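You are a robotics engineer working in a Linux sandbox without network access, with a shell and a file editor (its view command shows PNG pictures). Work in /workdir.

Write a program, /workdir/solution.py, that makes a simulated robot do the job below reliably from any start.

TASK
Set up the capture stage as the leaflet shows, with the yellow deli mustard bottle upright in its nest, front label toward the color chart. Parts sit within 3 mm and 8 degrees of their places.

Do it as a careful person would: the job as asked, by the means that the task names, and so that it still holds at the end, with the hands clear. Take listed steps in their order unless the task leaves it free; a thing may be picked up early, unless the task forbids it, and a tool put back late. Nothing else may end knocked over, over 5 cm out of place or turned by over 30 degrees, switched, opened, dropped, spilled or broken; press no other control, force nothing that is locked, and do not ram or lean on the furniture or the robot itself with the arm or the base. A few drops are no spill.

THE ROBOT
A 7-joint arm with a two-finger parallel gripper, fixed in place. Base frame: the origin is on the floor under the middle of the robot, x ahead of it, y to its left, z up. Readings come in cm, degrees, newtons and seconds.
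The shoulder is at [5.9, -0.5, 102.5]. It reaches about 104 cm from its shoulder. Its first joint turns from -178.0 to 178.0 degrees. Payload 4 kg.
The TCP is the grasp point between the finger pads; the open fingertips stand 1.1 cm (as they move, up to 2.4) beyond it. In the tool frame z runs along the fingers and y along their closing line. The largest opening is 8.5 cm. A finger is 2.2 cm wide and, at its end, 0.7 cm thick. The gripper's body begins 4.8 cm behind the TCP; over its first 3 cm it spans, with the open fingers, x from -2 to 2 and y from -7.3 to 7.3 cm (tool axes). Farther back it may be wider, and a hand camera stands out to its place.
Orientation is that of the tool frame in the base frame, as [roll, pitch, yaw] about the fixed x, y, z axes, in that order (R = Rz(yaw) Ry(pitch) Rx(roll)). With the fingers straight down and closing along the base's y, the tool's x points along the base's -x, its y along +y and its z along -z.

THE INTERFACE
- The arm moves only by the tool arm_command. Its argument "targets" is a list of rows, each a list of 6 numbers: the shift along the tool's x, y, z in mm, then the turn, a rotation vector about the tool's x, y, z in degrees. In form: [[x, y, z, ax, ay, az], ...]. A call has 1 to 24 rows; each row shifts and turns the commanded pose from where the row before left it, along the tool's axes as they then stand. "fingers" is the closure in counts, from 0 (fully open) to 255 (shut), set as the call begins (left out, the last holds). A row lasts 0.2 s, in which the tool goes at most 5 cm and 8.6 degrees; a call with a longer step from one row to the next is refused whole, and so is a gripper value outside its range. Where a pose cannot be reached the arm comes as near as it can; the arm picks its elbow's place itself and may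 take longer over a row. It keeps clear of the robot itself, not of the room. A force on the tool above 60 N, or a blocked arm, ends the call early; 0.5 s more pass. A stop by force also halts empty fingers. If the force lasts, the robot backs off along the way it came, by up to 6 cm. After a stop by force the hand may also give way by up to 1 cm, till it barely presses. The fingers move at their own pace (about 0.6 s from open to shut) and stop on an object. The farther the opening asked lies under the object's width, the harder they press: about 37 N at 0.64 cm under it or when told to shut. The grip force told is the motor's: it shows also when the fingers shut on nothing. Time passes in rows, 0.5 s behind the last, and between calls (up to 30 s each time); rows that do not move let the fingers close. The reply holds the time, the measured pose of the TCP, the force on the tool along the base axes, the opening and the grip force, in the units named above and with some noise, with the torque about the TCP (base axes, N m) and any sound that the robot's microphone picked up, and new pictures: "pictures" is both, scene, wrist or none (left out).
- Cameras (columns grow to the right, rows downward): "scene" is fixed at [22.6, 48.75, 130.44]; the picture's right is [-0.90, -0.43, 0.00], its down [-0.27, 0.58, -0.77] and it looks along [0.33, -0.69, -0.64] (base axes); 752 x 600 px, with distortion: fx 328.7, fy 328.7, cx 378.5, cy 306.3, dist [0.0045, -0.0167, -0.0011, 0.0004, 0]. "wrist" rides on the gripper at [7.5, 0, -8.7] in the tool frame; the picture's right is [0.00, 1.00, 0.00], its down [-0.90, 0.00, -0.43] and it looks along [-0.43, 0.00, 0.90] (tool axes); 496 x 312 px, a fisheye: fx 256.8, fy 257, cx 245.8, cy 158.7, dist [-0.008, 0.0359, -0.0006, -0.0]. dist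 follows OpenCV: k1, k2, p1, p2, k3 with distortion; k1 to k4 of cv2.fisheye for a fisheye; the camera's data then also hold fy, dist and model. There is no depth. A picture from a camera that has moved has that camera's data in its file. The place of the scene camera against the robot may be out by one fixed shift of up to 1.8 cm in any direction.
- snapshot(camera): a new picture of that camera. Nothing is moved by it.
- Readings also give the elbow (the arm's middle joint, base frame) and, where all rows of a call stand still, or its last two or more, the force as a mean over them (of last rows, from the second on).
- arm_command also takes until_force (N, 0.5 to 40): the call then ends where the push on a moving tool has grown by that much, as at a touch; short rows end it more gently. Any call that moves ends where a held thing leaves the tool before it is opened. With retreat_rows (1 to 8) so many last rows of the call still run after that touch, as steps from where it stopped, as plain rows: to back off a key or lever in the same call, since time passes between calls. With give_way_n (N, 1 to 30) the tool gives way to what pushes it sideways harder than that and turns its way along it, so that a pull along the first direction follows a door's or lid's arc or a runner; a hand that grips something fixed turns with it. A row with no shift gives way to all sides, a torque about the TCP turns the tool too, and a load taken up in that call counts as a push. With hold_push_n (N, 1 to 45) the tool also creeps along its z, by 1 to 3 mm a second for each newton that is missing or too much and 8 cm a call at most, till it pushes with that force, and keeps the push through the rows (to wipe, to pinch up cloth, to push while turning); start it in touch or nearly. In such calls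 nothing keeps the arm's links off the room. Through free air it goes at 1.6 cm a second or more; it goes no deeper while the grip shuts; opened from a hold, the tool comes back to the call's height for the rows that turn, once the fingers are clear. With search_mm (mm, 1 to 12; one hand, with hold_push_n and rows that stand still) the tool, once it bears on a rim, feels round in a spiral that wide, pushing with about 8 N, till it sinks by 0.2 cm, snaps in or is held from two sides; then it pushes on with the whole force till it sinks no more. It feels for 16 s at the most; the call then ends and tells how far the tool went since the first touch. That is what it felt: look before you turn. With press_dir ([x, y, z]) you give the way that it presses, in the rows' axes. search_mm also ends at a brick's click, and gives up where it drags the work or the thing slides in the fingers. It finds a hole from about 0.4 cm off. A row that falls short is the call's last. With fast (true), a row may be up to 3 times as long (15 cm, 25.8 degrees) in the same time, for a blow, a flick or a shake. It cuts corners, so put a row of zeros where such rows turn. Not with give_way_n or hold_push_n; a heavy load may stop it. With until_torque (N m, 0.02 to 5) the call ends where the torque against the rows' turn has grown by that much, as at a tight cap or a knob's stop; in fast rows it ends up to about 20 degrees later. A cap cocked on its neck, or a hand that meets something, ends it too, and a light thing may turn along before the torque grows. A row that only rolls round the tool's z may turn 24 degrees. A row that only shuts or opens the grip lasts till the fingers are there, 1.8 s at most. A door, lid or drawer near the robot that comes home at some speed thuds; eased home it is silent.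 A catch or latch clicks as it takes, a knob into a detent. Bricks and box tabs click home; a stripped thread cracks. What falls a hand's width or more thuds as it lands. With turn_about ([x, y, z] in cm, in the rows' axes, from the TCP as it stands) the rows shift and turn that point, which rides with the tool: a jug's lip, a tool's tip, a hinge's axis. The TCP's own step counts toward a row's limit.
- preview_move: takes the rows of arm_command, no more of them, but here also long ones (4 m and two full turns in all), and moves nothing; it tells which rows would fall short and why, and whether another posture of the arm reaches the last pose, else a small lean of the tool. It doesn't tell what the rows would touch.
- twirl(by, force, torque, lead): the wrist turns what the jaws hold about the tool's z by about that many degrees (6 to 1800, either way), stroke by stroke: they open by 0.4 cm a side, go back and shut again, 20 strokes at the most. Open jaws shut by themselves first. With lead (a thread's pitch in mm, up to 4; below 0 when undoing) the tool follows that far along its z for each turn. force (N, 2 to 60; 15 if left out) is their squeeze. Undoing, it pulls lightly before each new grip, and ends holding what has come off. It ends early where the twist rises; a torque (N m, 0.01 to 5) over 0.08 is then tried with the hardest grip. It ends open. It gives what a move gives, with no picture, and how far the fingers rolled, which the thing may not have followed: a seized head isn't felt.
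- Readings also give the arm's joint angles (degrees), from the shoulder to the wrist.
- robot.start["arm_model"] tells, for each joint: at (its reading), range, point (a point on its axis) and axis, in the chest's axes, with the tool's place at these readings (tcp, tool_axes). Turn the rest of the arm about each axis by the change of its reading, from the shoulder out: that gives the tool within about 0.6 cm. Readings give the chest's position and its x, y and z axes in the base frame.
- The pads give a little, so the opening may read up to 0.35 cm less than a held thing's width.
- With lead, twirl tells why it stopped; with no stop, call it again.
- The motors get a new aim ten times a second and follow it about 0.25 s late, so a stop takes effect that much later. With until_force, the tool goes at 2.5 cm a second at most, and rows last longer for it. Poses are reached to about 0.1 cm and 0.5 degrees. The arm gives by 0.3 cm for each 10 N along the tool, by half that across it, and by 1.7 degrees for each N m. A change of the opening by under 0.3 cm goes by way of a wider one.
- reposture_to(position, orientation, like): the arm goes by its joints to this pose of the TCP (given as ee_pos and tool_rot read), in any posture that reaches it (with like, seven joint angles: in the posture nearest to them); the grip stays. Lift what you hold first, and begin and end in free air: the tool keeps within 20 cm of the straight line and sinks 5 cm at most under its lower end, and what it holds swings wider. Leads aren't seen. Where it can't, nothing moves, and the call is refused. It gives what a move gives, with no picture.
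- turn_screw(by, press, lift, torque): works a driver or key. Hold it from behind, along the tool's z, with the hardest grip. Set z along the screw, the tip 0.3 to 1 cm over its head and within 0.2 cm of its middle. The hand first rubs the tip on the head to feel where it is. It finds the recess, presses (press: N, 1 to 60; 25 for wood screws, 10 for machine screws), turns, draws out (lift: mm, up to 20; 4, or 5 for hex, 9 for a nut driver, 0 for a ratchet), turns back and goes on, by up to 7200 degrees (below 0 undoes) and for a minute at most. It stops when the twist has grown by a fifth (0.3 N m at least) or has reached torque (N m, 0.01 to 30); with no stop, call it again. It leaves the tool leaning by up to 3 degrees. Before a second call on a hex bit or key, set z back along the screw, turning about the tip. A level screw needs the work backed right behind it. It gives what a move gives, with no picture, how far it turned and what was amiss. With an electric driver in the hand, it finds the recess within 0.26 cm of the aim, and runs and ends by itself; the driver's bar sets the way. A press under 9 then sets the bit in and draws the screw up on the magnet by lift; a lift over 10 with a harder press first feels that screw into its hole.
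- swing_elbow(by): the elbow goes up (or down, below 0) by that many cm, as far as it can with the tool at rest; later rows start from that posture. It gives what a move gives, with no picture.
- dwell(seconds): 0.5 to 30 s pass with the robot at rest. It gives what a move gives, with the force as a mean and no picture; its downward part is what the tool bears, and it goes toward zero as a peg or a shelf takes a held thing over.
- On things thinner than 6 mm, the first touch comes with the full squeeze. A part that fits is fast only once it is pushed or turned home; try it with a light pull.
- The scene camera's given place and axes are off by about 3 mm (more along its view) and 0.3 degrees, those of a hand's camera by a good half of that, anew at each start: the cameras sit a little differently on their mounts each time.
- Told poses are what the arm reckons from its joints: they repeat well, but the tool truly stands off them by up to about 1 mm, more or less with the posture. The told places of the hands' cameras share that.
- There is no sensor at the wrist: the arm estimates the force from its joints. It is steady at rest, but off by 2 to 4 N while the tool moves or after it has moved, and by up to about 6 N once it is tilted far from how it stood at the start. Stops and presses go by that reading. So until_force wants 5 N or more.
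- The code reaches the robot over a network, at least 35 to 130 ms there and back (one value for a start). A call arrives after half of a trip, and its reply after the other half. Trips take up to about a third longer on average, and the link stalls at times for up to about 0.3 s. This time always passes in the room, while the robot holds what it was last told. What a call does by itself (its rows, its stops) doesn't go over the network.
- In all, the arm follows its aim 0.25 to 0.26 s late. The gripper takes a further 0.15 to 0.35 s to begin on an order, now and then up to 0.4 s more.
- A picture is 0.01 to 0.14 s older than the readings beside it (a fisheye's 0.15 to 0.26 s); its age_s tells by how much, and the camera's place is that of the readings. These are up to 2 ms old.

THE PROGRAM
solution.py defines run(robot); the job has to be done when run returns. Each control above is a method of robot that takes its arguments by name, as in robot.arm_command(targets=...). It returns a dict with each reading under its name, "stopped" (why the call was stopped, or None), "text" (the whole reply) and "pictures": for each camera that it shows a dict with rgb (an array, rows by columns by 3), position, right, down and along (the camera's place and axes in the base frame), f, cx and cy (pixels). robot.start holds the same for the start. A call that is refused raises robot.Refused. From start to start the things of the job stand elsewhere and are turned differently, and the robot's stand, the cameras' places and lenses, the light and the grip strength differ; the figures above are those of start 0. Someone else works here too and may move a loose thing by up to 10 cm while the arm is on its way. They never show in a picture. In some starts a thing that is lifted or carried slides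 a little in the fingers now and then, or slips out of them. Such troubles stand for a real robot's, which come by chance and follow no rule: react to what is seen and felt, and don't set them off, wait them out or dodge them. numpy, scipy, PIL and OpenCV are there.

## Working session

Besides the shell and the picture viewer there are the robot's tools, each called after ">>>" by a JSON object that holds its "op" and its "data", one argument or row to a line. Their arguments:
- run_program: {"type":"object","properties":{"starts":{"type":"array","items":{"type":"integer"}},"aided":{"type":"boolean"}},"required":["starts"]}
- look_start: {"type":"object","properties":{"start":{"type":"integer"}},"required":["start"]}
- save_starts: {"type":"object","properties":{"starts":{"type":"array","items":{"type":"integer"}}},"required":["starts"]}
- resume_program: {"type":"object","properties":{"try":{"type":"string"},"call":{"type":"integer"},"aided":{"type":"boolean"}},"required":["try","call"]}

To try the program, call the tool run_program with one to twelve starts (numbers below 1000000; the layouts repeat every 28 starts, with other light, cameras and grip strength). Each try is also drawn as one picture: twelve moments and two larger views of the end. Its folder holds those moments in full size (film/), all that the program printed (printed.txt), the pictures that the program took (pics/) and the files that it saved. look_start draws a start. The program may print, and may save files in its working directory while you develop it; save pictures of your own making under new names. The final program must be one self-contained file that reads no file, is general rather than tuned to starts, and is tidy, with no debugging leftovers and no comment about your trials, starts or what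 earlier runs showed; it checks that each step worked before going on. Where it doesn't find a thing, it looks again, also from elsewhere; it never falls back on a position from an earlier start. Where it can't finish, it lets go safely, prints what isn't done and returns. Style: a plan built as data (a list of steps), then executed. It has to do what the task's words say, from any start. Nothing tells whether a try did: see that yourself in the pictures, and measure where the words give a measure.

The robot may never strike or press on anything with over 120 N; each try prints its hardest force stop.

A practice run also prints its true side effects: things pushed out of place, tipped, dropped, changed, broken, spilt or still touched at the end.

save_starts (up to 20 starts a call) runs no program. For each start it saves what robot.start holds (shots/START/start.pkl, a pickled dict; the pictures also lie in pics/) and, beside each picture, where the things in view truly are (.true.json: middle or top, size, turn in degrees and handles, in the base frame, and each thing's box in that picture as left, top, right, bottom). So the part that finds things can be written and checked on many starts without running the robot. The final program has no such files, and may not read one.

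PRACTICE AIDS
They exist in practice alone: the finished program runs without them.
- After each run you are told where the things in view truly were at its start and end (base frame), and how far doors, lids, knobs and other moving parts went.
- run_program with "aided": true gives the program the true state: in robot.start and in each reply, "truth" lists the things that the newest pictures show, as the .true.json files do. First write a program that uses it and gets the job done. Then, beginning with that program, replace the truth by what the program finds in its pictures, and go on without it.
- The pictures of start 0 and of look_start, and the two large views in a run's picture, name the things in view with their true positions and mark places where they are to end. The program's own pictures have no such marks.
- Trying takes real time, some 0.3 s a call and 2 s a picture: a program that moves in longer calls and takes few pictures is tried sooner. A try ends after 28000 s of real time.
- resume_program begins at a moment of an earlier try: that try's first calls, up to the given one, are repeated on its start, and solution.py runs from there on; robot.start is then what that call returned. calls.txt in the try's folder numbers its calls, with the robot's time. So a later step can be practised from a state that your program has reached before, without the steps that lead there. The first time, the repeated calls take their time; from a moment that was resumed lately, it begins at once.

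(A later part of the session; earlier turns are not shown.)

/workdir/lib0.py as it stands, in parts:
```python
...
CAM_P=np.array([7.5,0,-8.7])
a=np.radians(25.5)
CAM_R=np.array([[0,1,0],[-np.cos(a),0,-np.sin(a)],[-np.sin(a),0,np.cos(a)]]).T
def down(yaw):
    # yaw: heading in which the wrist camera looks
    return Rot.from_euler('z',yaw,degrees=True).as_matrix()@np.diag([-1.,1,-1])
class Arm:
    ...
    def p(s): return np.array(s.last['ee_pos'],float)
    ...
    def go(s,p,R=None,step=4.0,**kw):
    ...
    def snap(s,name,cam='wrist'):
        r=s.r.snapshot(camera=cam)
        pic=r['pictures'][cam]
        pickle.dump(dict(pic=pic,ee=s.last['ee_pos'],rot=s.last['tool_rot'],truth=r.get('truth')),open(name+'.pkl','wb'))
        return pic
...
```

View /workdir/tmp/a.png

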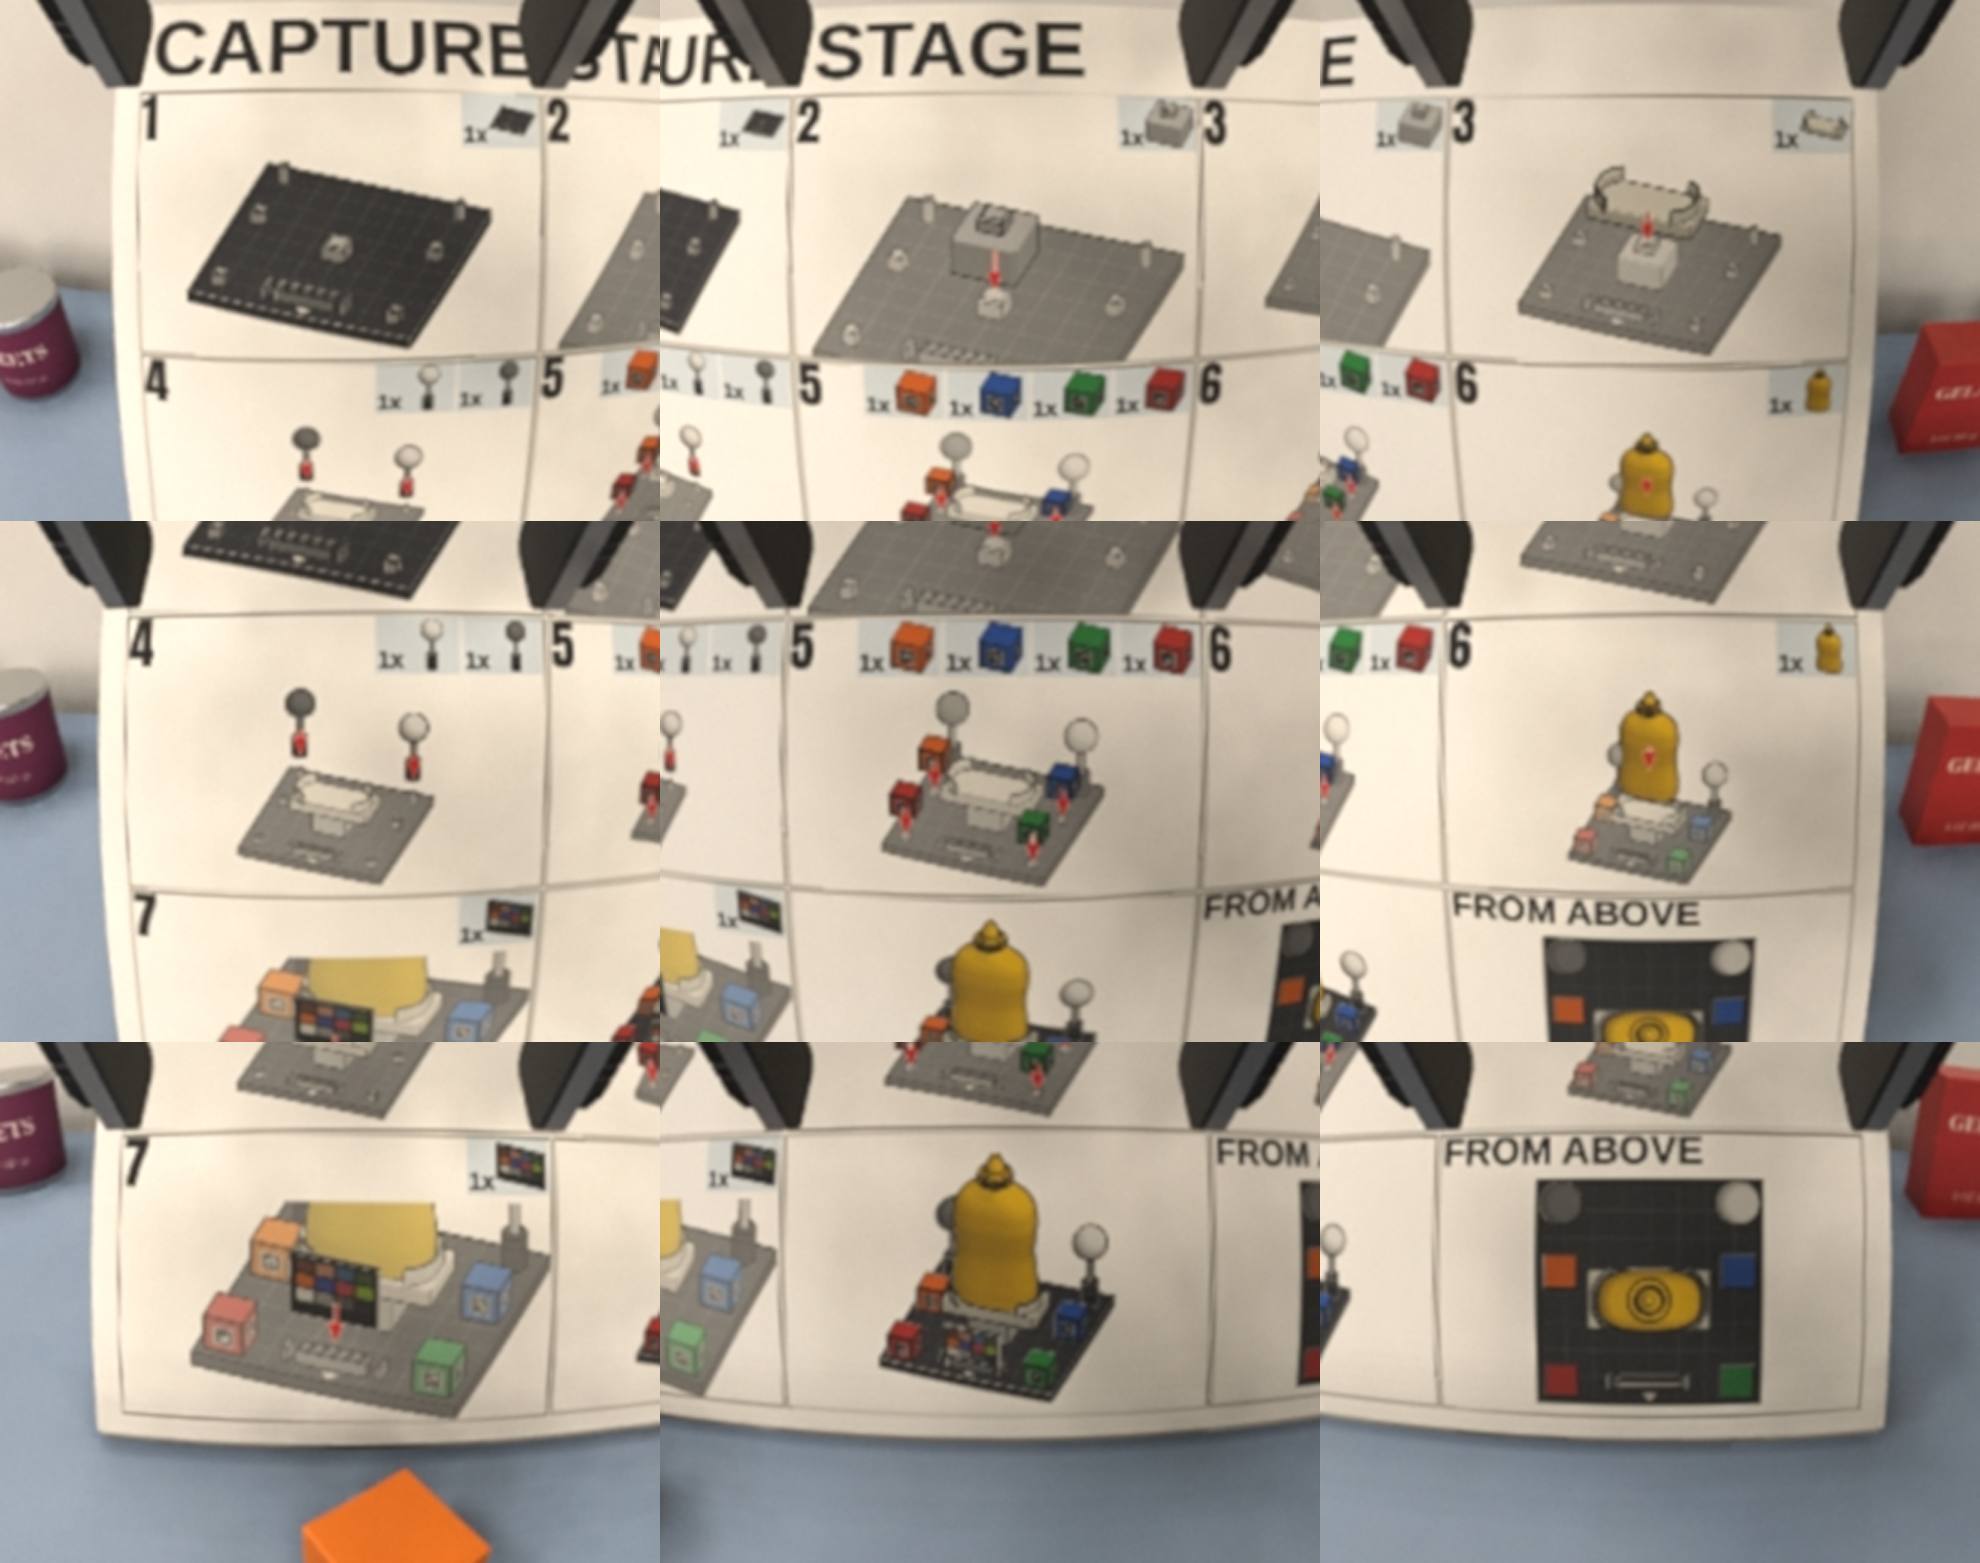

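```bash
cd /workdir; cat > ex1.py <<'E'
def run(robot):
    A=Arm(robot)
    A.go([50,12,110],down(0))
    r=robot.snapshot(camera='wrist')
    T={t['name']:t for t in robot.start['truth']+r['truth']}
    def view(name,tag,yaw,el,dist,dz=0,off=(0,0,0)):
        c=np.array(T[name]['centre'])+[0,0,dz]+np.array(off)
        y=np.radians(yaw); e=np.radians(el)
        d=np.array([np.cos(y)*np.cos(e),np.sin(y)*np.cos(e),-np.sin(e)])
        A.go([A.p[0],A.p[1],max(A.p[2],100)])
        z=d; x=np.array([-np.sin(y),np.cos(y),0]); Rc=np.array([x,np.cross(z,x),z]).T
        R=Rc@CAM_R.T; p=c-z*dist-R@CAM_P
        A.go([p[0],p[1],max(100,p[2])],R)
        A.go(p,R); A.snap(tag)
    view('capture stage','s0',0,90,24)
    view('capture stage','s1',0,64,22)
    view('capture stage','s2',0,64,16,off=(-7,0,0))
    view('capture stage','s3',-70,50,17,off=(-7,0,0))
    view('capture stage','s4',0,50,16)
    view('riser block','r0',0,90,15,2)
    view('riser block','r1',0,50,16,1)
    view('riser block','r2',60,50,16,1)
    view('bottle nest','n0',0,90,16,1)
    view('bottle nest','n1',0,50,17,1)
    view('bottle nest','n2',-70,50,17,1)
    view('color chart','c0',0,90,15,2)
    view('color chart','c1',0,50,17,1)
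    view('color chart','c2',-70,50,17,1)
    view('matt reference ball','b0',0,45,21,0)
    view('mirror reference ball','b1',0,45,21,0)
    view('red marker cube','k0',0,45,16,0)
    view('red marker cube','k1',90,45,16,0)
    view('green marker cube','k2',0,45,16,0)
    view('deli mustard bottle','m0',0,45,26,0)
    view('deli mustard bottle','m1',0,90,26,0)
    A.go([55,9,108],down(0))
E
cat lib0.py ex1.py > solution.py
cat > tmp/leaf.py <<'E'
import pickle,cv2,numpy as np,json
E
```

```text
(no output)
```

>>> {"op": "run_program", "data": {
  "starts": [4],
  "aided": true
}}

```text
start 4: the program ran to its end; ended at 122 s after 87 calls; force stops 0; side effects: none; picture: runs/006_start4/film.png
truly, at the start (base frame, cm): capture stage middle [59.0, 13.0, 75.6], turned -90.0 degrees; riser block middle [72.9, -6.4, 76.0], turned 15.0 degrees; bottle nest middle [47.1, -7.7, 75.5], turned -65.0 degrees; deli mustard bottle middle [67.7, 32.4, 83.7], turned -66.0 degrees; red marker cube middle [42.8, 36.4, 75.5], turned 100.0 degrees; green marker cube middle [47.1, 28.4, 75.5], turned 153.0 degrees; blue marker cube middle [50.3, 36.3, 75.5], turned -107.0 degrees; orange marker cube middle [54.3, 57.2, 75.5], turned 92.0 degrees; matt reference ball middle [70.0, -27.5, 78.9], turned -99.0 degrees; mirror reference ball middle [62.0, -25.8, 78.9], turned -124.0 degrees; color chart middle [63.4, -4.3, 77.4], turned -86.0 degrees; plywood parts rest middle [63.8, -10.3, 75.0], turned -86.0 degrees; capture stage leaflet middle [92.8, 9.1, 87.3], turned -93.0 degrees; small marker board middle [65.0, 40.4, 74.2], turned -83.0 degrees
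truly, at the end (base frame, cm): capture stage middle [59.0, 13.0, 75.6], turned -90.0 degrees; riser block middle [75.6, -15.4, 76.0], turned 18.0 degrees; bottle nest middle [47.1, -7.7, 75.5], turned -65.0 degrees; deli mustard bottle middle [67.7, 32.4, 83.7], turned -66.0 degrees; red marker cube middle [42.8, 36.4, 75.5], turned 100.0 degrees; green marker cube middle [47.1, 28.4, 75.5], turned 153.0 degrees; blue marker cube middle [50.3, 36.3, 75.5], turned -107.0 degrees; orange marker cube middle [54.3, 57.2, 75.5], turned 92.0 degrees; matt reference ball middle [70.0, -27.5, 78.9], turned -99.0 degrees; mirror reference ball middle [62.0, -25.8, 78.9], turned -124.0 degrees; color chart middle [63.4, -4.3, 77.4], turned -86.0 degrees; plywood parts rest middle [63.8, -10.3, 75.0], turned -86.0 degrees; capture stage leaflet middle [92.8, 9.1, 87.3], turned -93.0 degrees
3 -0.08 -0.05] rot [ 0.33 -0.2   0.09] [0.0, -1.3, 1.0] [-70.8, 51.6, -82.9, 82.7, 54.7, 69.6, 170.0] t 85.3
go [ 57.12 -25.8   88.05] err [ 0.04 -0.05  0.09] rot [-0.37 -0.1  -0.19] [-0.6, 1.1, 0.1] [-70.2, 59.5, -75.3, 92.7, 64.5, 57.1, 163.4] t 87.2
go [ 57.16 -25.85 100.  ] err [ 0.07  0.11 -0.11] rot [0.  0.1 0. ] [-0.4, 0.3, 0.5] [-70.5, 52.2, -83.3, 82.1, 54.5, 70.3, 170.6] t 89.2
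go [ 41.46  36.4  100.  ] err [-0.05  0.06  0.05] rot [0.13 0.1  0.09] [0.0, -0.1, -0.3] [17.1, 35.1, -63.2, 90.3, 52.3, 74.0, 89.6] t 93.2
go [41.46 36.4  81.12] err [ 0.04 -0.01  0.  ] rot [-0.1  0.1  0. ] [-0.6, -0.2, -0.4] [24.3, 49.4, -49.5, 105.0, 72.8, 55.1, 67.2] t 95.0
go [ 41.5   36.39 100.  ] err [-0.11 -0.06  0.  ] rot [-0.1 -0.  -0. ] [-0.6, -0.2, 0.4] [16.8, 34.8, -63.0, 90.7, 52.0, 73.2, 89.9] t 96.6
go [ 42.8   35.06 100.  ] err [0.04 0.11 0.01] rot [-0.2 -0.2 -0. ] [0.5, 0.6, 1.8] [-3.3, 71.9, -114.8, 90.2, 71.7, 93.8, 175.4] t 99.7
go [42.8  35.06 81.12] err [ 0.08 -0.1   0.08] rot [ 0.27  0.2  -0.09] [-0.2, -1.3, 0.1] [-5.9, 89.0, -101.5, 104.5, 89.3, 81.9, 171.0] t 102.0
go [ 42.88  34.96 100.  ] err [ 0.06 -0.01 -0.19] rot [-0.1  0.   0. ] [-0.2, 0.3, -0.1] [-3.4, 71.9, -114.6, 90.4, 71.9, 94.0, 175.4] t 104.4
go [ 45.76  28.4  100.  ] err [-0.07 -0.01  0.1 ] rot [-0.1  0.  -0. ] [-1.1, -0.7, 0.4] [-2.8, 52.9, -96.0, 96.5, 71.9, 92.7, 84.6] t 107.4
go [45.76 28.4  81.12] err [ 0.08 -0.07  0.12] rot [ 0.07  0.1  -0.09] [-1.1, -0.7, -0.2] [0.8, 68.5, -80.5, 111.0, 91.3, 80.7, 68.4] t 109.8
go [ 45.84  28.33 100.  ] err [ 0.    0.06 -0.06] rot [0. 0. 0.] [-1.4, -0.6, 0.8] [-2.6, 53.1, -95.7, 96.3, 72.0, 92.7, 84.8] t 112.2
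go [ 59.29  32.4  100.  ] err [-0.04 -0.07  0.11] rot [ 0.17 -0.3  -0.09] [-0.9, -0.5, -2.3] [5.2, 60.0, -88.4, 69.9, 80.4, 93.8, 105.2] t 114.3
go [59.29 32.4  96.39] err [-0.04  0.07  0.07] rot [-0.1  0.1  0. ] [0.1, -0.2, 0.0] [4.4, 62.3, -86.4, 73.7, 81.3, 90.2, 102.5] t 115.2
go [ 59.25  32.47 100.  ] err [ 0.04 -0.01 -0.09] rot [-0.1 -0.  -0. ] [-1.6, -0.4, 0.3] [5.1, 60.2, -88.2, 69.7, 80.1, 93.4, 105.4] t 116.2
go [ 70.72  32.4  100.  ] err [-6.27  0.05 -0.08] rot [ -0.  -24.5   0. ] [2.0, -0.3, -0.8] [24.3, 67.4, -82.0, 11.6, 76.8, 111.4, 143.3] t 118.0
go [70.72 32.4  98.62] err [-6.11 -0.04  1.21] rot [ -0.17 -23.7    0.27] [-0.2, -0.6, 0.0] [27.9, 68.1, -80.5, 3.0, 78.2, 112.9, 148.3] t 118.9
go [ 55   9 108] err [ 0.06  0.08 -0.05] rot [-0.2  0.3  0. ] [-0.3, 0.1, 1.4] [-22.7, 48.5, -86.4, 64.6, 50.1, 104.1, 134.3] t 122.2
```

```bash
cd /workdir; cat > tmp/show.py <<'E'
import pickle,cv2,numpy as np,sys
d=sys.argv[1]; cols=int(sys.argv[2]); sc=float(sys.argv[3]); names=sys.argv[4:]
ims=[]
for n in names:
    im=pickle.load(open(f'{d}/{n}.pkl','rb'))['pic']['rgb'][::-1,::-1,::-1]
    im=cv2.resize(im[40:290,88:408],None,fx=sc,fy=sc,interpolation=cv2.INTER_CUBIC)
    cv2.putText(im,n,(5,20),0,.7,(0,0,255),2); ims.append(im)
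while len(ims)%cols: ims.append(ims[0]*0)
cv2.imwrite('tmp/a.png',np.vstack([np.hstack(ims[i:i+cols]) for i in range(0,len(ims),cols)]))
E
python3 tmp/show.py runs/006_start4 3 2 s0 s1 s2 s3 s4 r0 r1 r2 n0; cp tmp/a.png tmp/b.png;  python3 tmp/show.py runs/006_start4 3 2 n1 n2 c0 c1 c2 b0 b1 k0 m0
```

```text
(no output)
```

View /workdir/tmp/b.png

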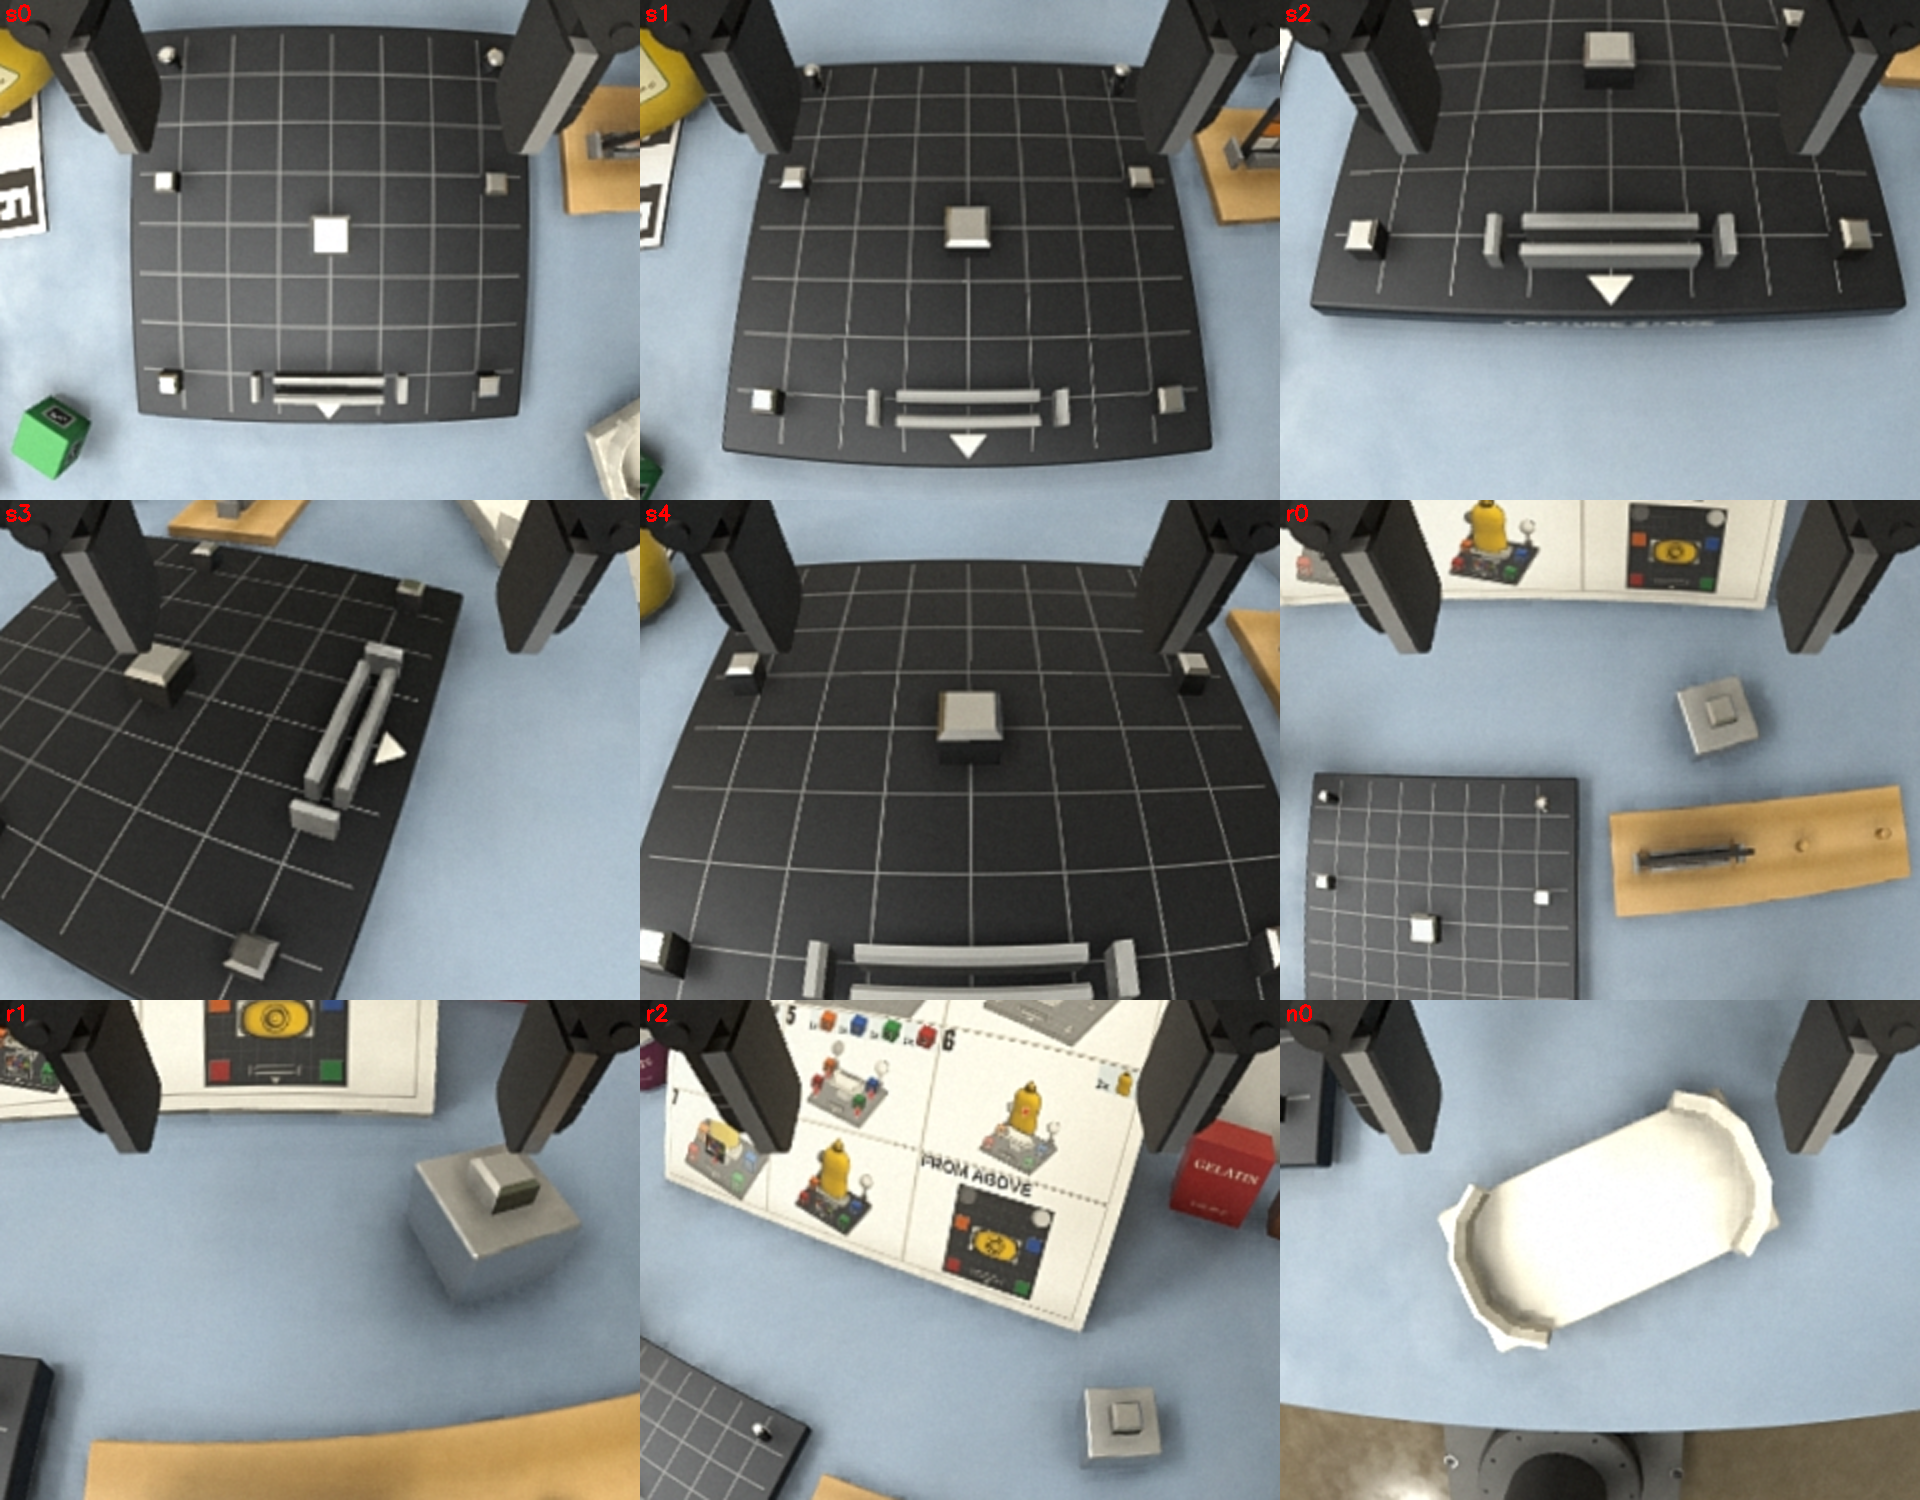

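View /workdir/tmp/a.png

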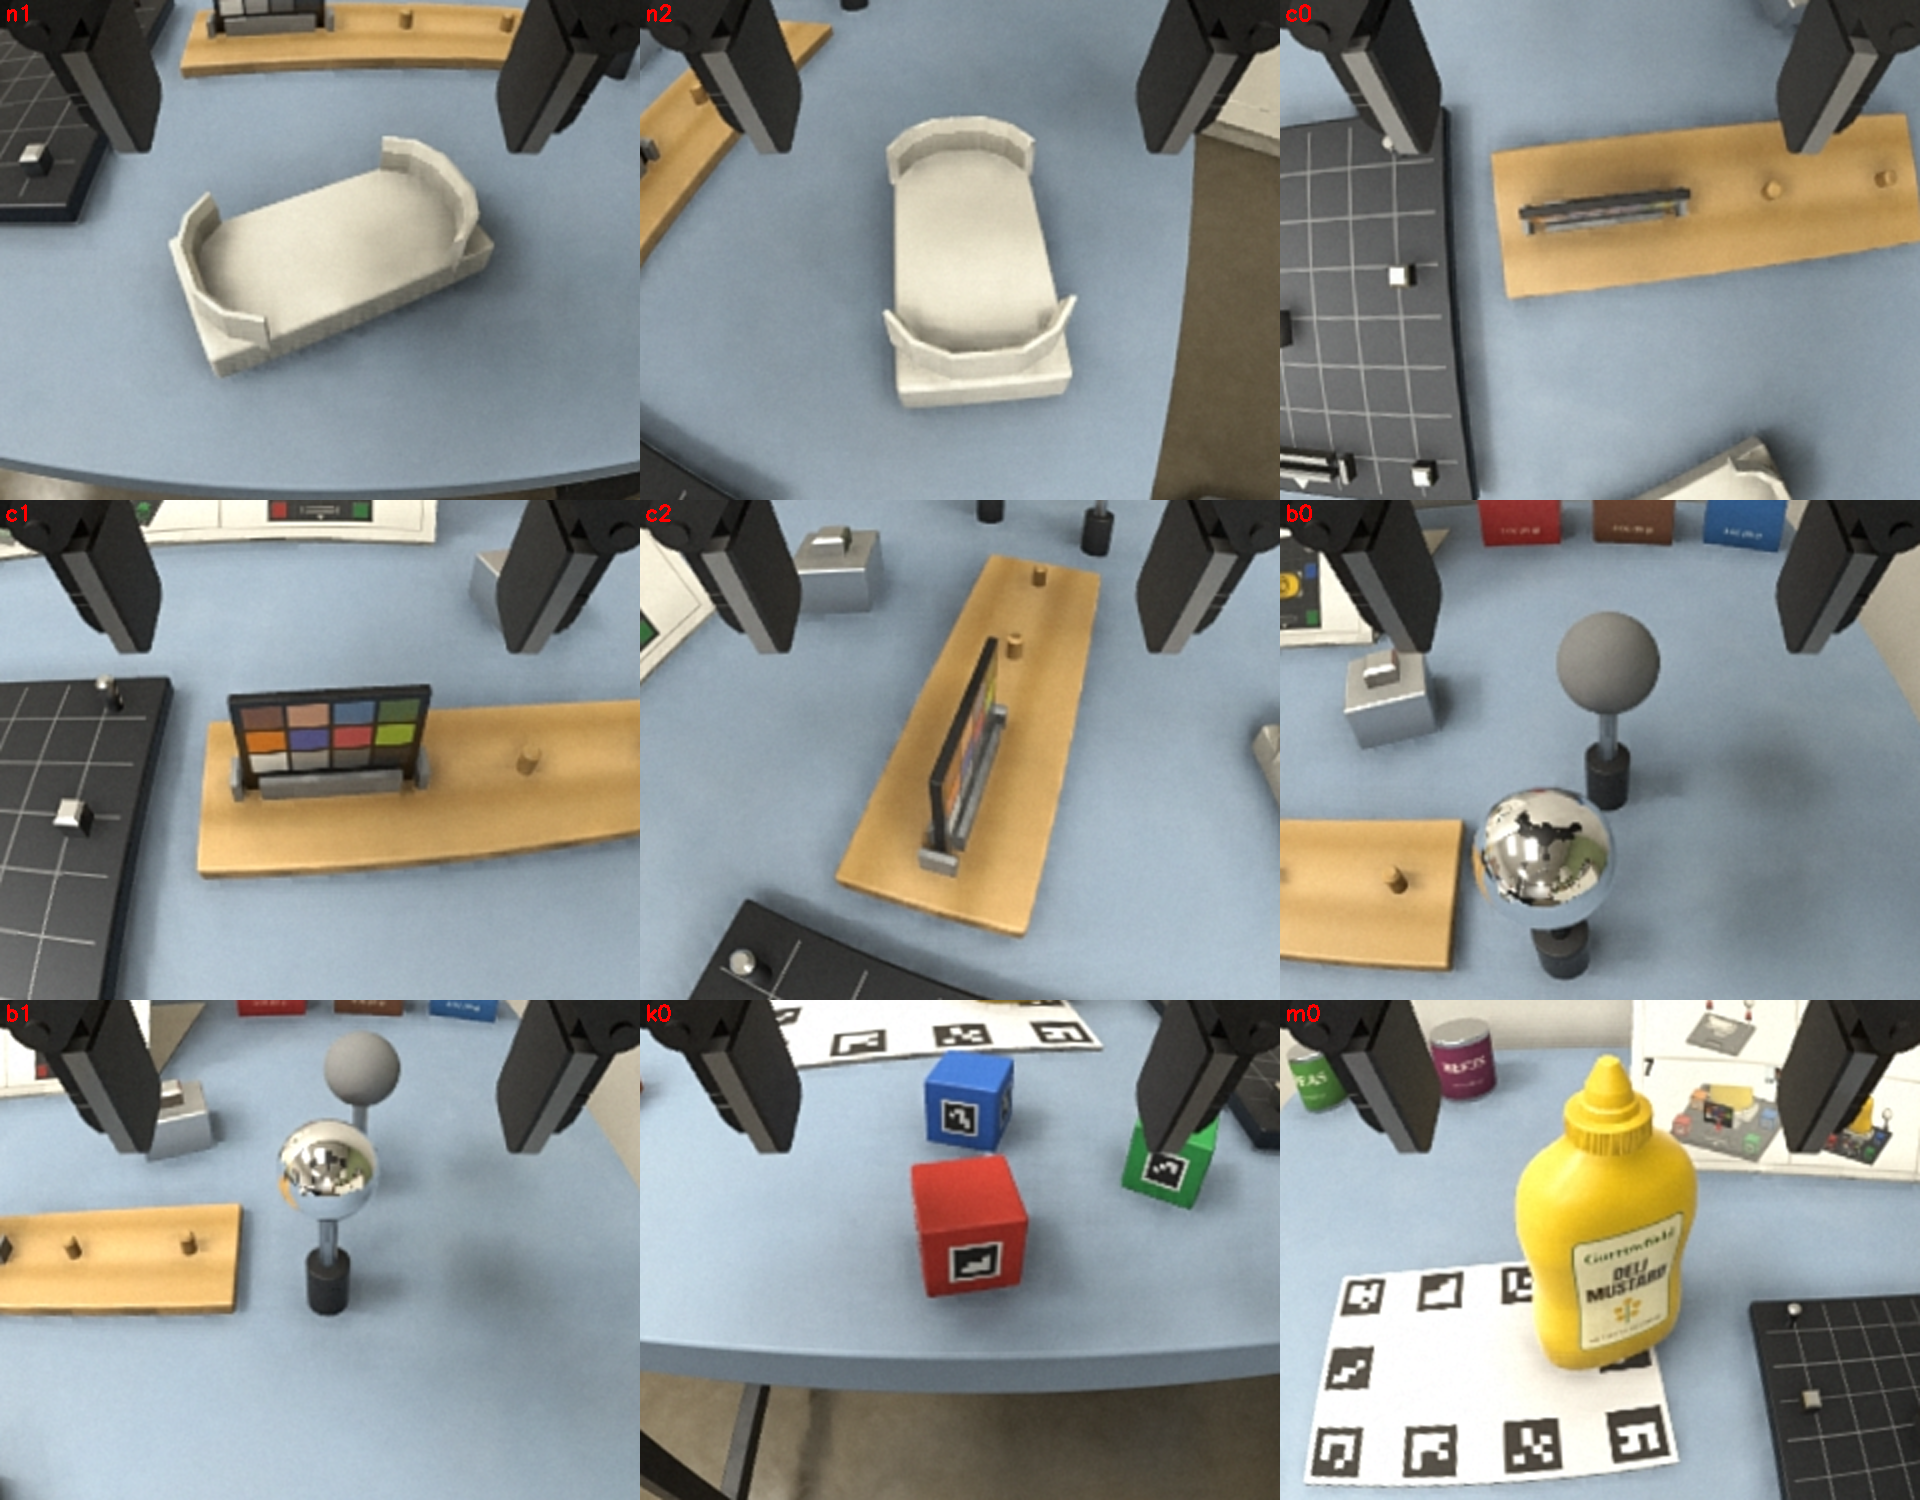

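```bash
cd /workdir
cat > ex1.py <<'E'
def run(robot):
    A=Arm(robot)
    sc=robot.start['pictures']['scene']
    C=np.array(sc['position']); d=np.array([.70,.60,-.30]); d/=np.linalg.norm(d)
    P=C+d*36
    zt=np.cross(d,np.cross(d,[0,0,1.])); zt/=np.linalg.norm(zt)
    A.go([45,-10,112],down(-60))
    for nm,x in (('y',np.cross(d,zt)),('x',d)):
        R=np.array([x,np.cross(zt,x),zt]).T
        print(R)
        r=robot.reposture_to(position=list(map(float,P+zt*6)),orientation=list(map(float,Rot.from_matrix(R).as_euler('xyz',degrees=True)))); A.last=r
        print(r['text'])
        for f in (0,100,165,255):
            A.last=robot.arm_command(targets=[[0]*6]*6,fingers=f); print(f,A.last['opening'])
            A.snap(f'g{nm}{f}','scene')
        A.last=robot.arm_command(targets=[[0]*6]*6,fingers=0)
    k=0
    for yaw,h in ((180,92),(180,84),(120,86),(60,86),(90,92),(240,86),(300,86),(270,92)):
        R=down(yaw); c=np.array([59,13,75.2]); 
        p=c+[0,0,h-75.2]+R[:,0]*(h-75.2)*0.3
        if k==0: 
            A.last=robot.reposture_to(position=[55.,13,105],orientation=list(map(float,Rot.from_matrix(R).as_euler('xyz',degrees=True))),like=[-10,30,0,80,0,70,0])
        if k==5: A.go([55,13,105]);A.go([55,13,105],down(180))
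        A.go(p,R); A.last=robot.dwell(seconds=0.5); A.snap(f'cal{k}'); k+=1
    print(A.last['text'])
    for dx in (0.3,0.1,0.05,0.05,0.05,-0.05,-0.05,-0.05,0,0):
        p=A.p; A.last=robot.arm_command(targets=[[dx*10,0,0,0,0,0]]); print(dx,np.round(A.R.T@(A.p-p),2),A.last['tool_rot'])
    print(robot.preview_move(targets=[[0,0,-300,0,0,0],[0,500,0,0,0,0]]))
E
cat lib0.py ex1.py > solution.py
```

```text
(no output)
```

>>> {"op": "run_program", "data": {
  "starts": [4],
  "aided": true
}}

```text
start 4: the program ran to its end; ended at 74 s after 59 calls; force stops 0; side effects: none; picture: runs/007_start4/film.png
truly, at the start (base frame, cm): capture stage middle [59.0, 13.0, 75.6], turned -90.0 degrees; riser block middle [72.9, -6.4, 76.0], turned 15.0 degrees; bottle nest middle [47.1, -7.7, 75.5], turned -65.0 degrees; deli mustard bottle middle [67.7, 32.4, 83.7], turned -66.0 degrees; red marker cube middle [42.8, 36.4, 75.5], turned 100.0 degrees; green marker cube middle [47.1, 28.4, 75.5], turned 153.0 degrees; blue marker cube middle [50.3, 36.3, 75.5], turned -107.0 degrees; orange marker cube middle [54.3, 57.2, 75.5], turned 92.0 degrees; matt reference ball middle [70.0, -27.5, 78.9], turned -99.0 degrees; mirror reference ball middle [62.0, -25.8, 78.9], turned -124.0 degrees; color chart middle [63.4, -4.3, 77.4], turned -86.0 degrees; plywood parts rest middle [63.8, -10.3, 75.0], turned -86.0 degrees; capture stage leaflet middle [92.8, 9.1, 87.3], turned -93.0 degrees; small marker board middle [65.0, 40.4, 74.2], turned -83.0 degrees
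truly, at the end (base frame, cm): capture stage middle [59.0, 13.0, 75.6], turned -90.0 degrees; riser block middle [72.9, -6.4, 76.0], turned 15.0 degrees; bottle nest middle [47.1, -7.7, 75.5], turned -65.0 degrees; deli mustard bottle middle [67.7, 32.4, 83.7], turned -66.0 degrees; red marker cube middle [42.8, 36.4, 75.5], turned 100.0 degrees; green marker cube middle [47.1, 28.4, 75.5], turned 153.0 degrees; blue marker cube middle [50.3, 36.3, 75.5], turned -107.0 degrees; orange marker cube middle [54.3, 57.2, 75.5], turned 92.0 degrees; matt reference ball middle [70.0, -27.5, 78.9], turned -99.0 degrees; mirror reference ball middle [62.0, -25.8, 78.9], turned -124.0 degrees; color chart middle [63.4, -4.3, 77.4], turned -86.0 degrees; small marker board middle [65.0, 40.4, 74.2], turned -83.0 degrees; plywood parts rest middle [63.8, -10.3, 75.0], turned -86.0 degrees; capture stage leaflet middle [92.8, 9.1, 87.3], turned -93.0 degrees
5 [-0.1  -0.06  0.  ] [180.0, 0.1, 90.0]
-0.05 [-0.03  0.06  0.  ] [180.0, 0.1, 90.0]
0 [ 0.   -0.    0.01] [180.0, 0.1, 90.0]
0 [-0.    0.   -0.01] [180.0, 0.1, 90.0]
{'stopped': None, 'text': 'would fall short: row 1, 2 (row 1: joint 6 at its end (1 is at the shoulder); short by 5.0 cm and 0.0 degrees; no clear posture reaches the last pose from here)', 'would fall short': 'row 1, 2 (row 1: joint 6 at its end (1 is at the shoulder); short by 5.0 cm and 0.0 degrees; no clear posture reaches the last pose from here)', 'truth': [{'name': 'capture stage', 'centre': [59.0, 13.0, 75.6], 'size': [20.0, 20.0, 3.2], 'yaw': -90.0, 'tilt': 0, 'foot_top_z': [74.0, 77.2]}, {'name': 'riser block', 'centre': [72.9, -6.4, 76.0], 'size': [4.6, 4.6, 4.1], 'yaw': 15.0, 'tilt': 0, 'foot_top_z': [74.0, 78.1]}, {'name': 'bottle nest', 'centre':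 [47.1, -7.7, 75.5], 'size': [10.6, 5.6, 3.0], 'yaw': -65.0, 'tilt': 0, 'foot_top_z': [74.0, 77.0]}, {'name': 'deli mustard bottle', 'centre': [67.7, 32.4, 83.7], 'size': [9.1, 5.5, 18.6], 'yaw': -66.0, 'tilt': 0, 'foot_top_z': [74.4, 93.0]}, {'name': 'red marker cube', 'centre': [42.8, 36.4, 75.5], 'size': [3.0, 3.0, 3.0], 'yaw': 100.0, 'tilt': 0, 'foot_top_z': [74.0, 77.0]}, {'name': 'green marker cube', 'centre': [47.1, 28.4, 75.5], 'size': [3.0, 3.0, 3.0], 'yaw': 153.0, 'tilt': 0, 'foot_top_z': [74.0, 77.0]}, {'name': 'blue marker cube', 'centre': [50.3, 36.3, 75.5], 'size': [3.0, 3.0, 3.0], 'yaw': -107.0, 'tilt': 0, 'foot_top_z': [74.0, 77.0]}, {'name': 'orange marker cube', 'centre': [54.3, 57.2, 75.5], 'size': [3.0, 3.0, 3.0], 'yaw': 92.0, 'tilt': 0, 'foot_top_z': [74.0, 77.0]}, {'name': 'matt reference ball', 'centre': [70.0, -27.5, 78.9], 'size': [3.8, 3.8, 9.8], 'yaw': -99.0, 'tilt': 0, 'foot_top_z': [74.0, 83.8]}, {'name': 'mirror reference ball', 'centre': [62.0, -25.8, 78.9], 'size': [3.8, 3.8, 9.8], 'yaw': -124.0, 'tilt': 0, 'foot_top_z': [74.0, 83.8]}, {'name': 'color chart', 'centre': [63.4, -4.3, 77.4], 'size': [6.4, 0.4, 5.0], 'yaw': -86.0, 'tilt': 0, 'foot_top_z': [74.9, 79.9]}, {'name': 'small marker board', 'centre': [65.0, 40.4, 74.2], 'size': [22.0, 16.0, 0.4], 'yaw': -83.0, 'tilt': 0, 'foot_top_z': [74.0, 74.4]}, {'name': 'plywood parts rest', 'centre': [63.8, -10.3, 75.0], 'size': [22.0, 7.0, 2.1], 'yaw': -86.0, 'tilt': 0, 'foot_top_z': [74.0, 76.1]}, {'name': 'capture stage leaflet', 'centre': [92.8, 9.1, 87.3], 'size': [42.0, 19.3, 26.5], 'yaw': -93.0, 'tilt': 0, 'foot_top_z': [74.0, 100.5]}], 'pictures': {}}
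```

```bash
cd /workdir; cut -c1-220 runs/007_start4/printed.txt | grep -v chest | tail -62 | head -60; cat > tmp/cam.py <<'E'
import numpy as np,cv2,pickle
from scipy.spatial.transform import Rotation as Rot
def proj(pic,P):
    R=np.array([pic['right'],pic['down'],pic['along']]); U,_,V=np.linalg.svd(R); R=U@V
    q=(np.asarray(P)-pic['position'])@R.T
    k=pic['dist']
    if pic['model']=='fisheye':
        r=np.hypot(q[...,0],q[...,1])+1e-12; t=np.arctan2(r,q[...,2]); t2=t*t
        s=t*(1+t2*(k[0]+t2*(k[1]+t2*(k[2]+t2*k[3]))))/r
        x=q[...,0]*s;y=q[...,1]*s
    else:
        a=q[...,0]/q[...,2];b=q[...,1]/q[...,2];r2=a*a+b*b;s=1+r2*(k[0]+r2*(k[1]+r2*k[4]))
        x=a*s+2*k[2]*a*b+k[3]*(r2+2*a*a); y=b*s+k[2]*(r2+2*b*b)+2*k[3]*a*b
    return np.stack([pic['f']*x+pic['cx'],pic['fy']*y+pic['cy']],-1)
def rect(pic,o,u,v,ur,vr,res):
    U,V=np.meshgrid(np.arange(ur[0],ur[1],res),np.arange(vr[0],vr[1],res))
    uv=proj(pic,o+U[...,None]*u+V[...,None]*v).astype(np.float32)
    return cv2.remap(pic['rgb'][:,:,::-1].copy(),uv[...,0],uv[...,1],cv2.INTER_CUBIC)
def grid(im,ur,vr,res,st=2):
    for a in np.arange(np.ceil(ur[0]/st)*st,ur[1],st):
        x=int(round((a-ur[0])/res)); im[::4,x]=(0,0,255); cv2.putText(im,f'{a:g}',(x+2,12),0,.4,(255,0,0))
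    for a in np.arange(np.ceil(vr[0]/st)*st,vr[1],st):
        y=int(round((a-vr[0])/res)); im[y,::4]=(0,0,255); cv2.putText(im,f'{a:g}',(0,y-2),0,.4,(255,0,0))
    return im
E
python3 - <<'E'
import sys; sys.path.insert(0,'tmp')
from cam import *
ims=[]
for n in ('gy0','gx0','gx100','gx165'):
    d=pickle.load(open(f'runs/007_start4/{n}.pkl','rb'));R=Rot.from_euler('xyz',d['rot'],degrees=True).as_matrix()
    ur=(-10,12) if n[1]=='y' else (-9,9); vr=(-26,4)
    im=rect(d['pic'],np.array(d['ee']),R[:,0] if n[1]=='y' else R[:,1],R[:,2],ur,vr,.04)
    im=((im/255.)**.6*255).astype(np.uint8)
    ims.append(grid(im,ur,vr,.04))
cv2.imwrite('tmp/a.png',np.hstack(ims))
E
```

```text
 [ 7.59256602e-01  6.18852748e-01 -2.01372015e-01]
 [ 2.77555756e-17 -3.09426374e-01 -9.50923403e-01]]
t: 4.5
ee_pos: [30.54, -27.67, 113.79]
tool_rot: [-162.1, 0.1, 130.7]
wrist_force: [1.3, -1.0, -0.4]
torque: [0.25, 0.08, -0.04]
opening: 8.52
grip_force: 0.0
joint angles: [-80.2, 19.3, -65.8, 80.5, 32.8, 100.8, 148.3]
elbow: [7.39, -13.29, 142.4]
0 8.52
100 5.2
165 2.99
255 0.0
[[ 7.21994872e-01  6.50791373e-01 -2.34934017e-01]
 [ 6.18852748e-01 -7.59256602e-01 -2.01372015e-01]
 [-3.09426374e-01 -2.77555756e-17 -9.50923403e-01]]
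t: 20.5
ee_pos: [30.49, -27.63, 113.84]
tool_rot: [179.9, 17.8, 40.5]
wrist_force: [1.2, -0.6, -1.0]
torque: [0.34, 0.04, -0.11]
opening: 8.52
grip_force: 0.0
joint angles: [-44.7, 9.9, -12.9, 81.6, 19.2, 94.1, 72.9]
elbow: [10.7, -5.4, 144.0]
0 8.52
100 5.2
165 2.99
255 0.0
go [64.04 13.   92.  ] err [-0.06 -0.08  0.03] rot [-0.1 -0.2  0.2] [0.1, -1.1, 1.9] [8.1, 45.2, -9.3, 62.6, 7.0, 73.0, -17.0] t 38.5
go [61.64 13.   84.  ] err [ 0.03  0.09 -0.08] rot [ 0.2 -0.1  0.2] [-1.1, 0.8, 0.7] [8.3, 47.0, -8.9, 75.1, 7.4, 58.4, -18.5] t 40.9
go [60.62 10.19 86.  ] err [0.03 0.01 0.08] rot [ 0.  -0.  -0.2] [-0.4, -0.1, -1.8] [14.2, 42.9, 6.8, 78.4, -5.4, 59.0, -66.2] t 44.3
go [57.38 10.19 86.  ] err [-0.1   0.03  0.03] rot [-0.2 -0.4  0.4] [0.1, -0.1, 0.0] [24.4, 40.2, 22.8, 86.8, -17.9, 56.6, -117.0] t 47.5
go [59.    7.96 92.  ] err [0.04 0.1  0.03] rot [ 0.2  0.2 -0.4] [0.9, -0.2, -0.7] [18.0, 36.9, 16.4, 78.9, -10.5, 65.5, -90.0] t 50.0
go [ 55  13 105] err [ 0.02  0.   -0.01] rot [-0.   0.   0.1] [-0.5, -0.5, -0.9] [25.0, 27.7, 17.4, 70.0, -7.8, 83.3, -98.4] t 53.3
go [ 55  13 105] err [0.06 0.01 0.  ] rot [-0.1 -0.2  0.1] [-0.2, -0.7, -0.4] [13.6, 27.9, -2.0, 68.9, 1.0, 83.4, -15.6] t 56.3
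go [60.62 15.81 86.  ] err [0.1 0.  0. ] rot [ 0.1 -0.2  0. ] [0.0, -0.7, 0.4] [8.4, 45.9, -14.6, 74.1, 12.0, 61.7, 35.5] t 58.4
go [57.38 15.81 86.  ] err [ 0.02 -0.02  0.01] rot [-0.5 -0.1 -0.1] [0.7, -1.3, -0.7] [-0.5, 44.9, -31.4, 82.3, 25.3, 59.4, 83.9] t 61.7
go [59.   18.04 92.  ] err [-0.02  0.05  0.03] rot [ 0.  -0.1  0.2] [-0.4, 0.1, -0.8] [6.0, 42.3, -24.7, 71.7, 17.6, 69.6, 58.7] t 64.2
t: 65.3
ee_pos: [58.97, 18.07, 92.02]
tool_rot: [180.0, 0.1, 90.0]
wrist_force: [-0.6, -0.3, -1.0]
mean force: [-0.56, -0.36, -0.72]
torque: [0.47, -0.02, -0.07]
opening: 8.52
grip_force: 0.0
joint angles: [6.0, 42.3, -24.8, 71.8, 17.6, 69.6, 58.9]
elbow: [33.99, 2.28, 133.79]
0.3 [ 0.31  0.03 -0.1 ] [180.0, 0.1, 90.0]
0.1 [ 0.15 -0.05 -0.03] [180.0, 0.1, 90.0]
0.05 [ 0.   -0.    0.03] [180.0, 0.1, 90.0]
0.05 [-0.    0.   -0.02] [180.0, 0.1, 90.0]
0.05 [0.12 0.03 0.05] [180.0, 0.1, 90.0]
-0.05 [-0.01  0.03 -0.02] [180.0, 0.1, 90.0]
-0.05 [-0.1  -0.06  0.  ] [180.0, 0.1, 90.0]
-0.05 [-0.03  0.06  0.  ] [180.0, 0.1, 90.0]
0 [ 0.   -0.    0.01] [180.0, 0.1, 90.0]
```

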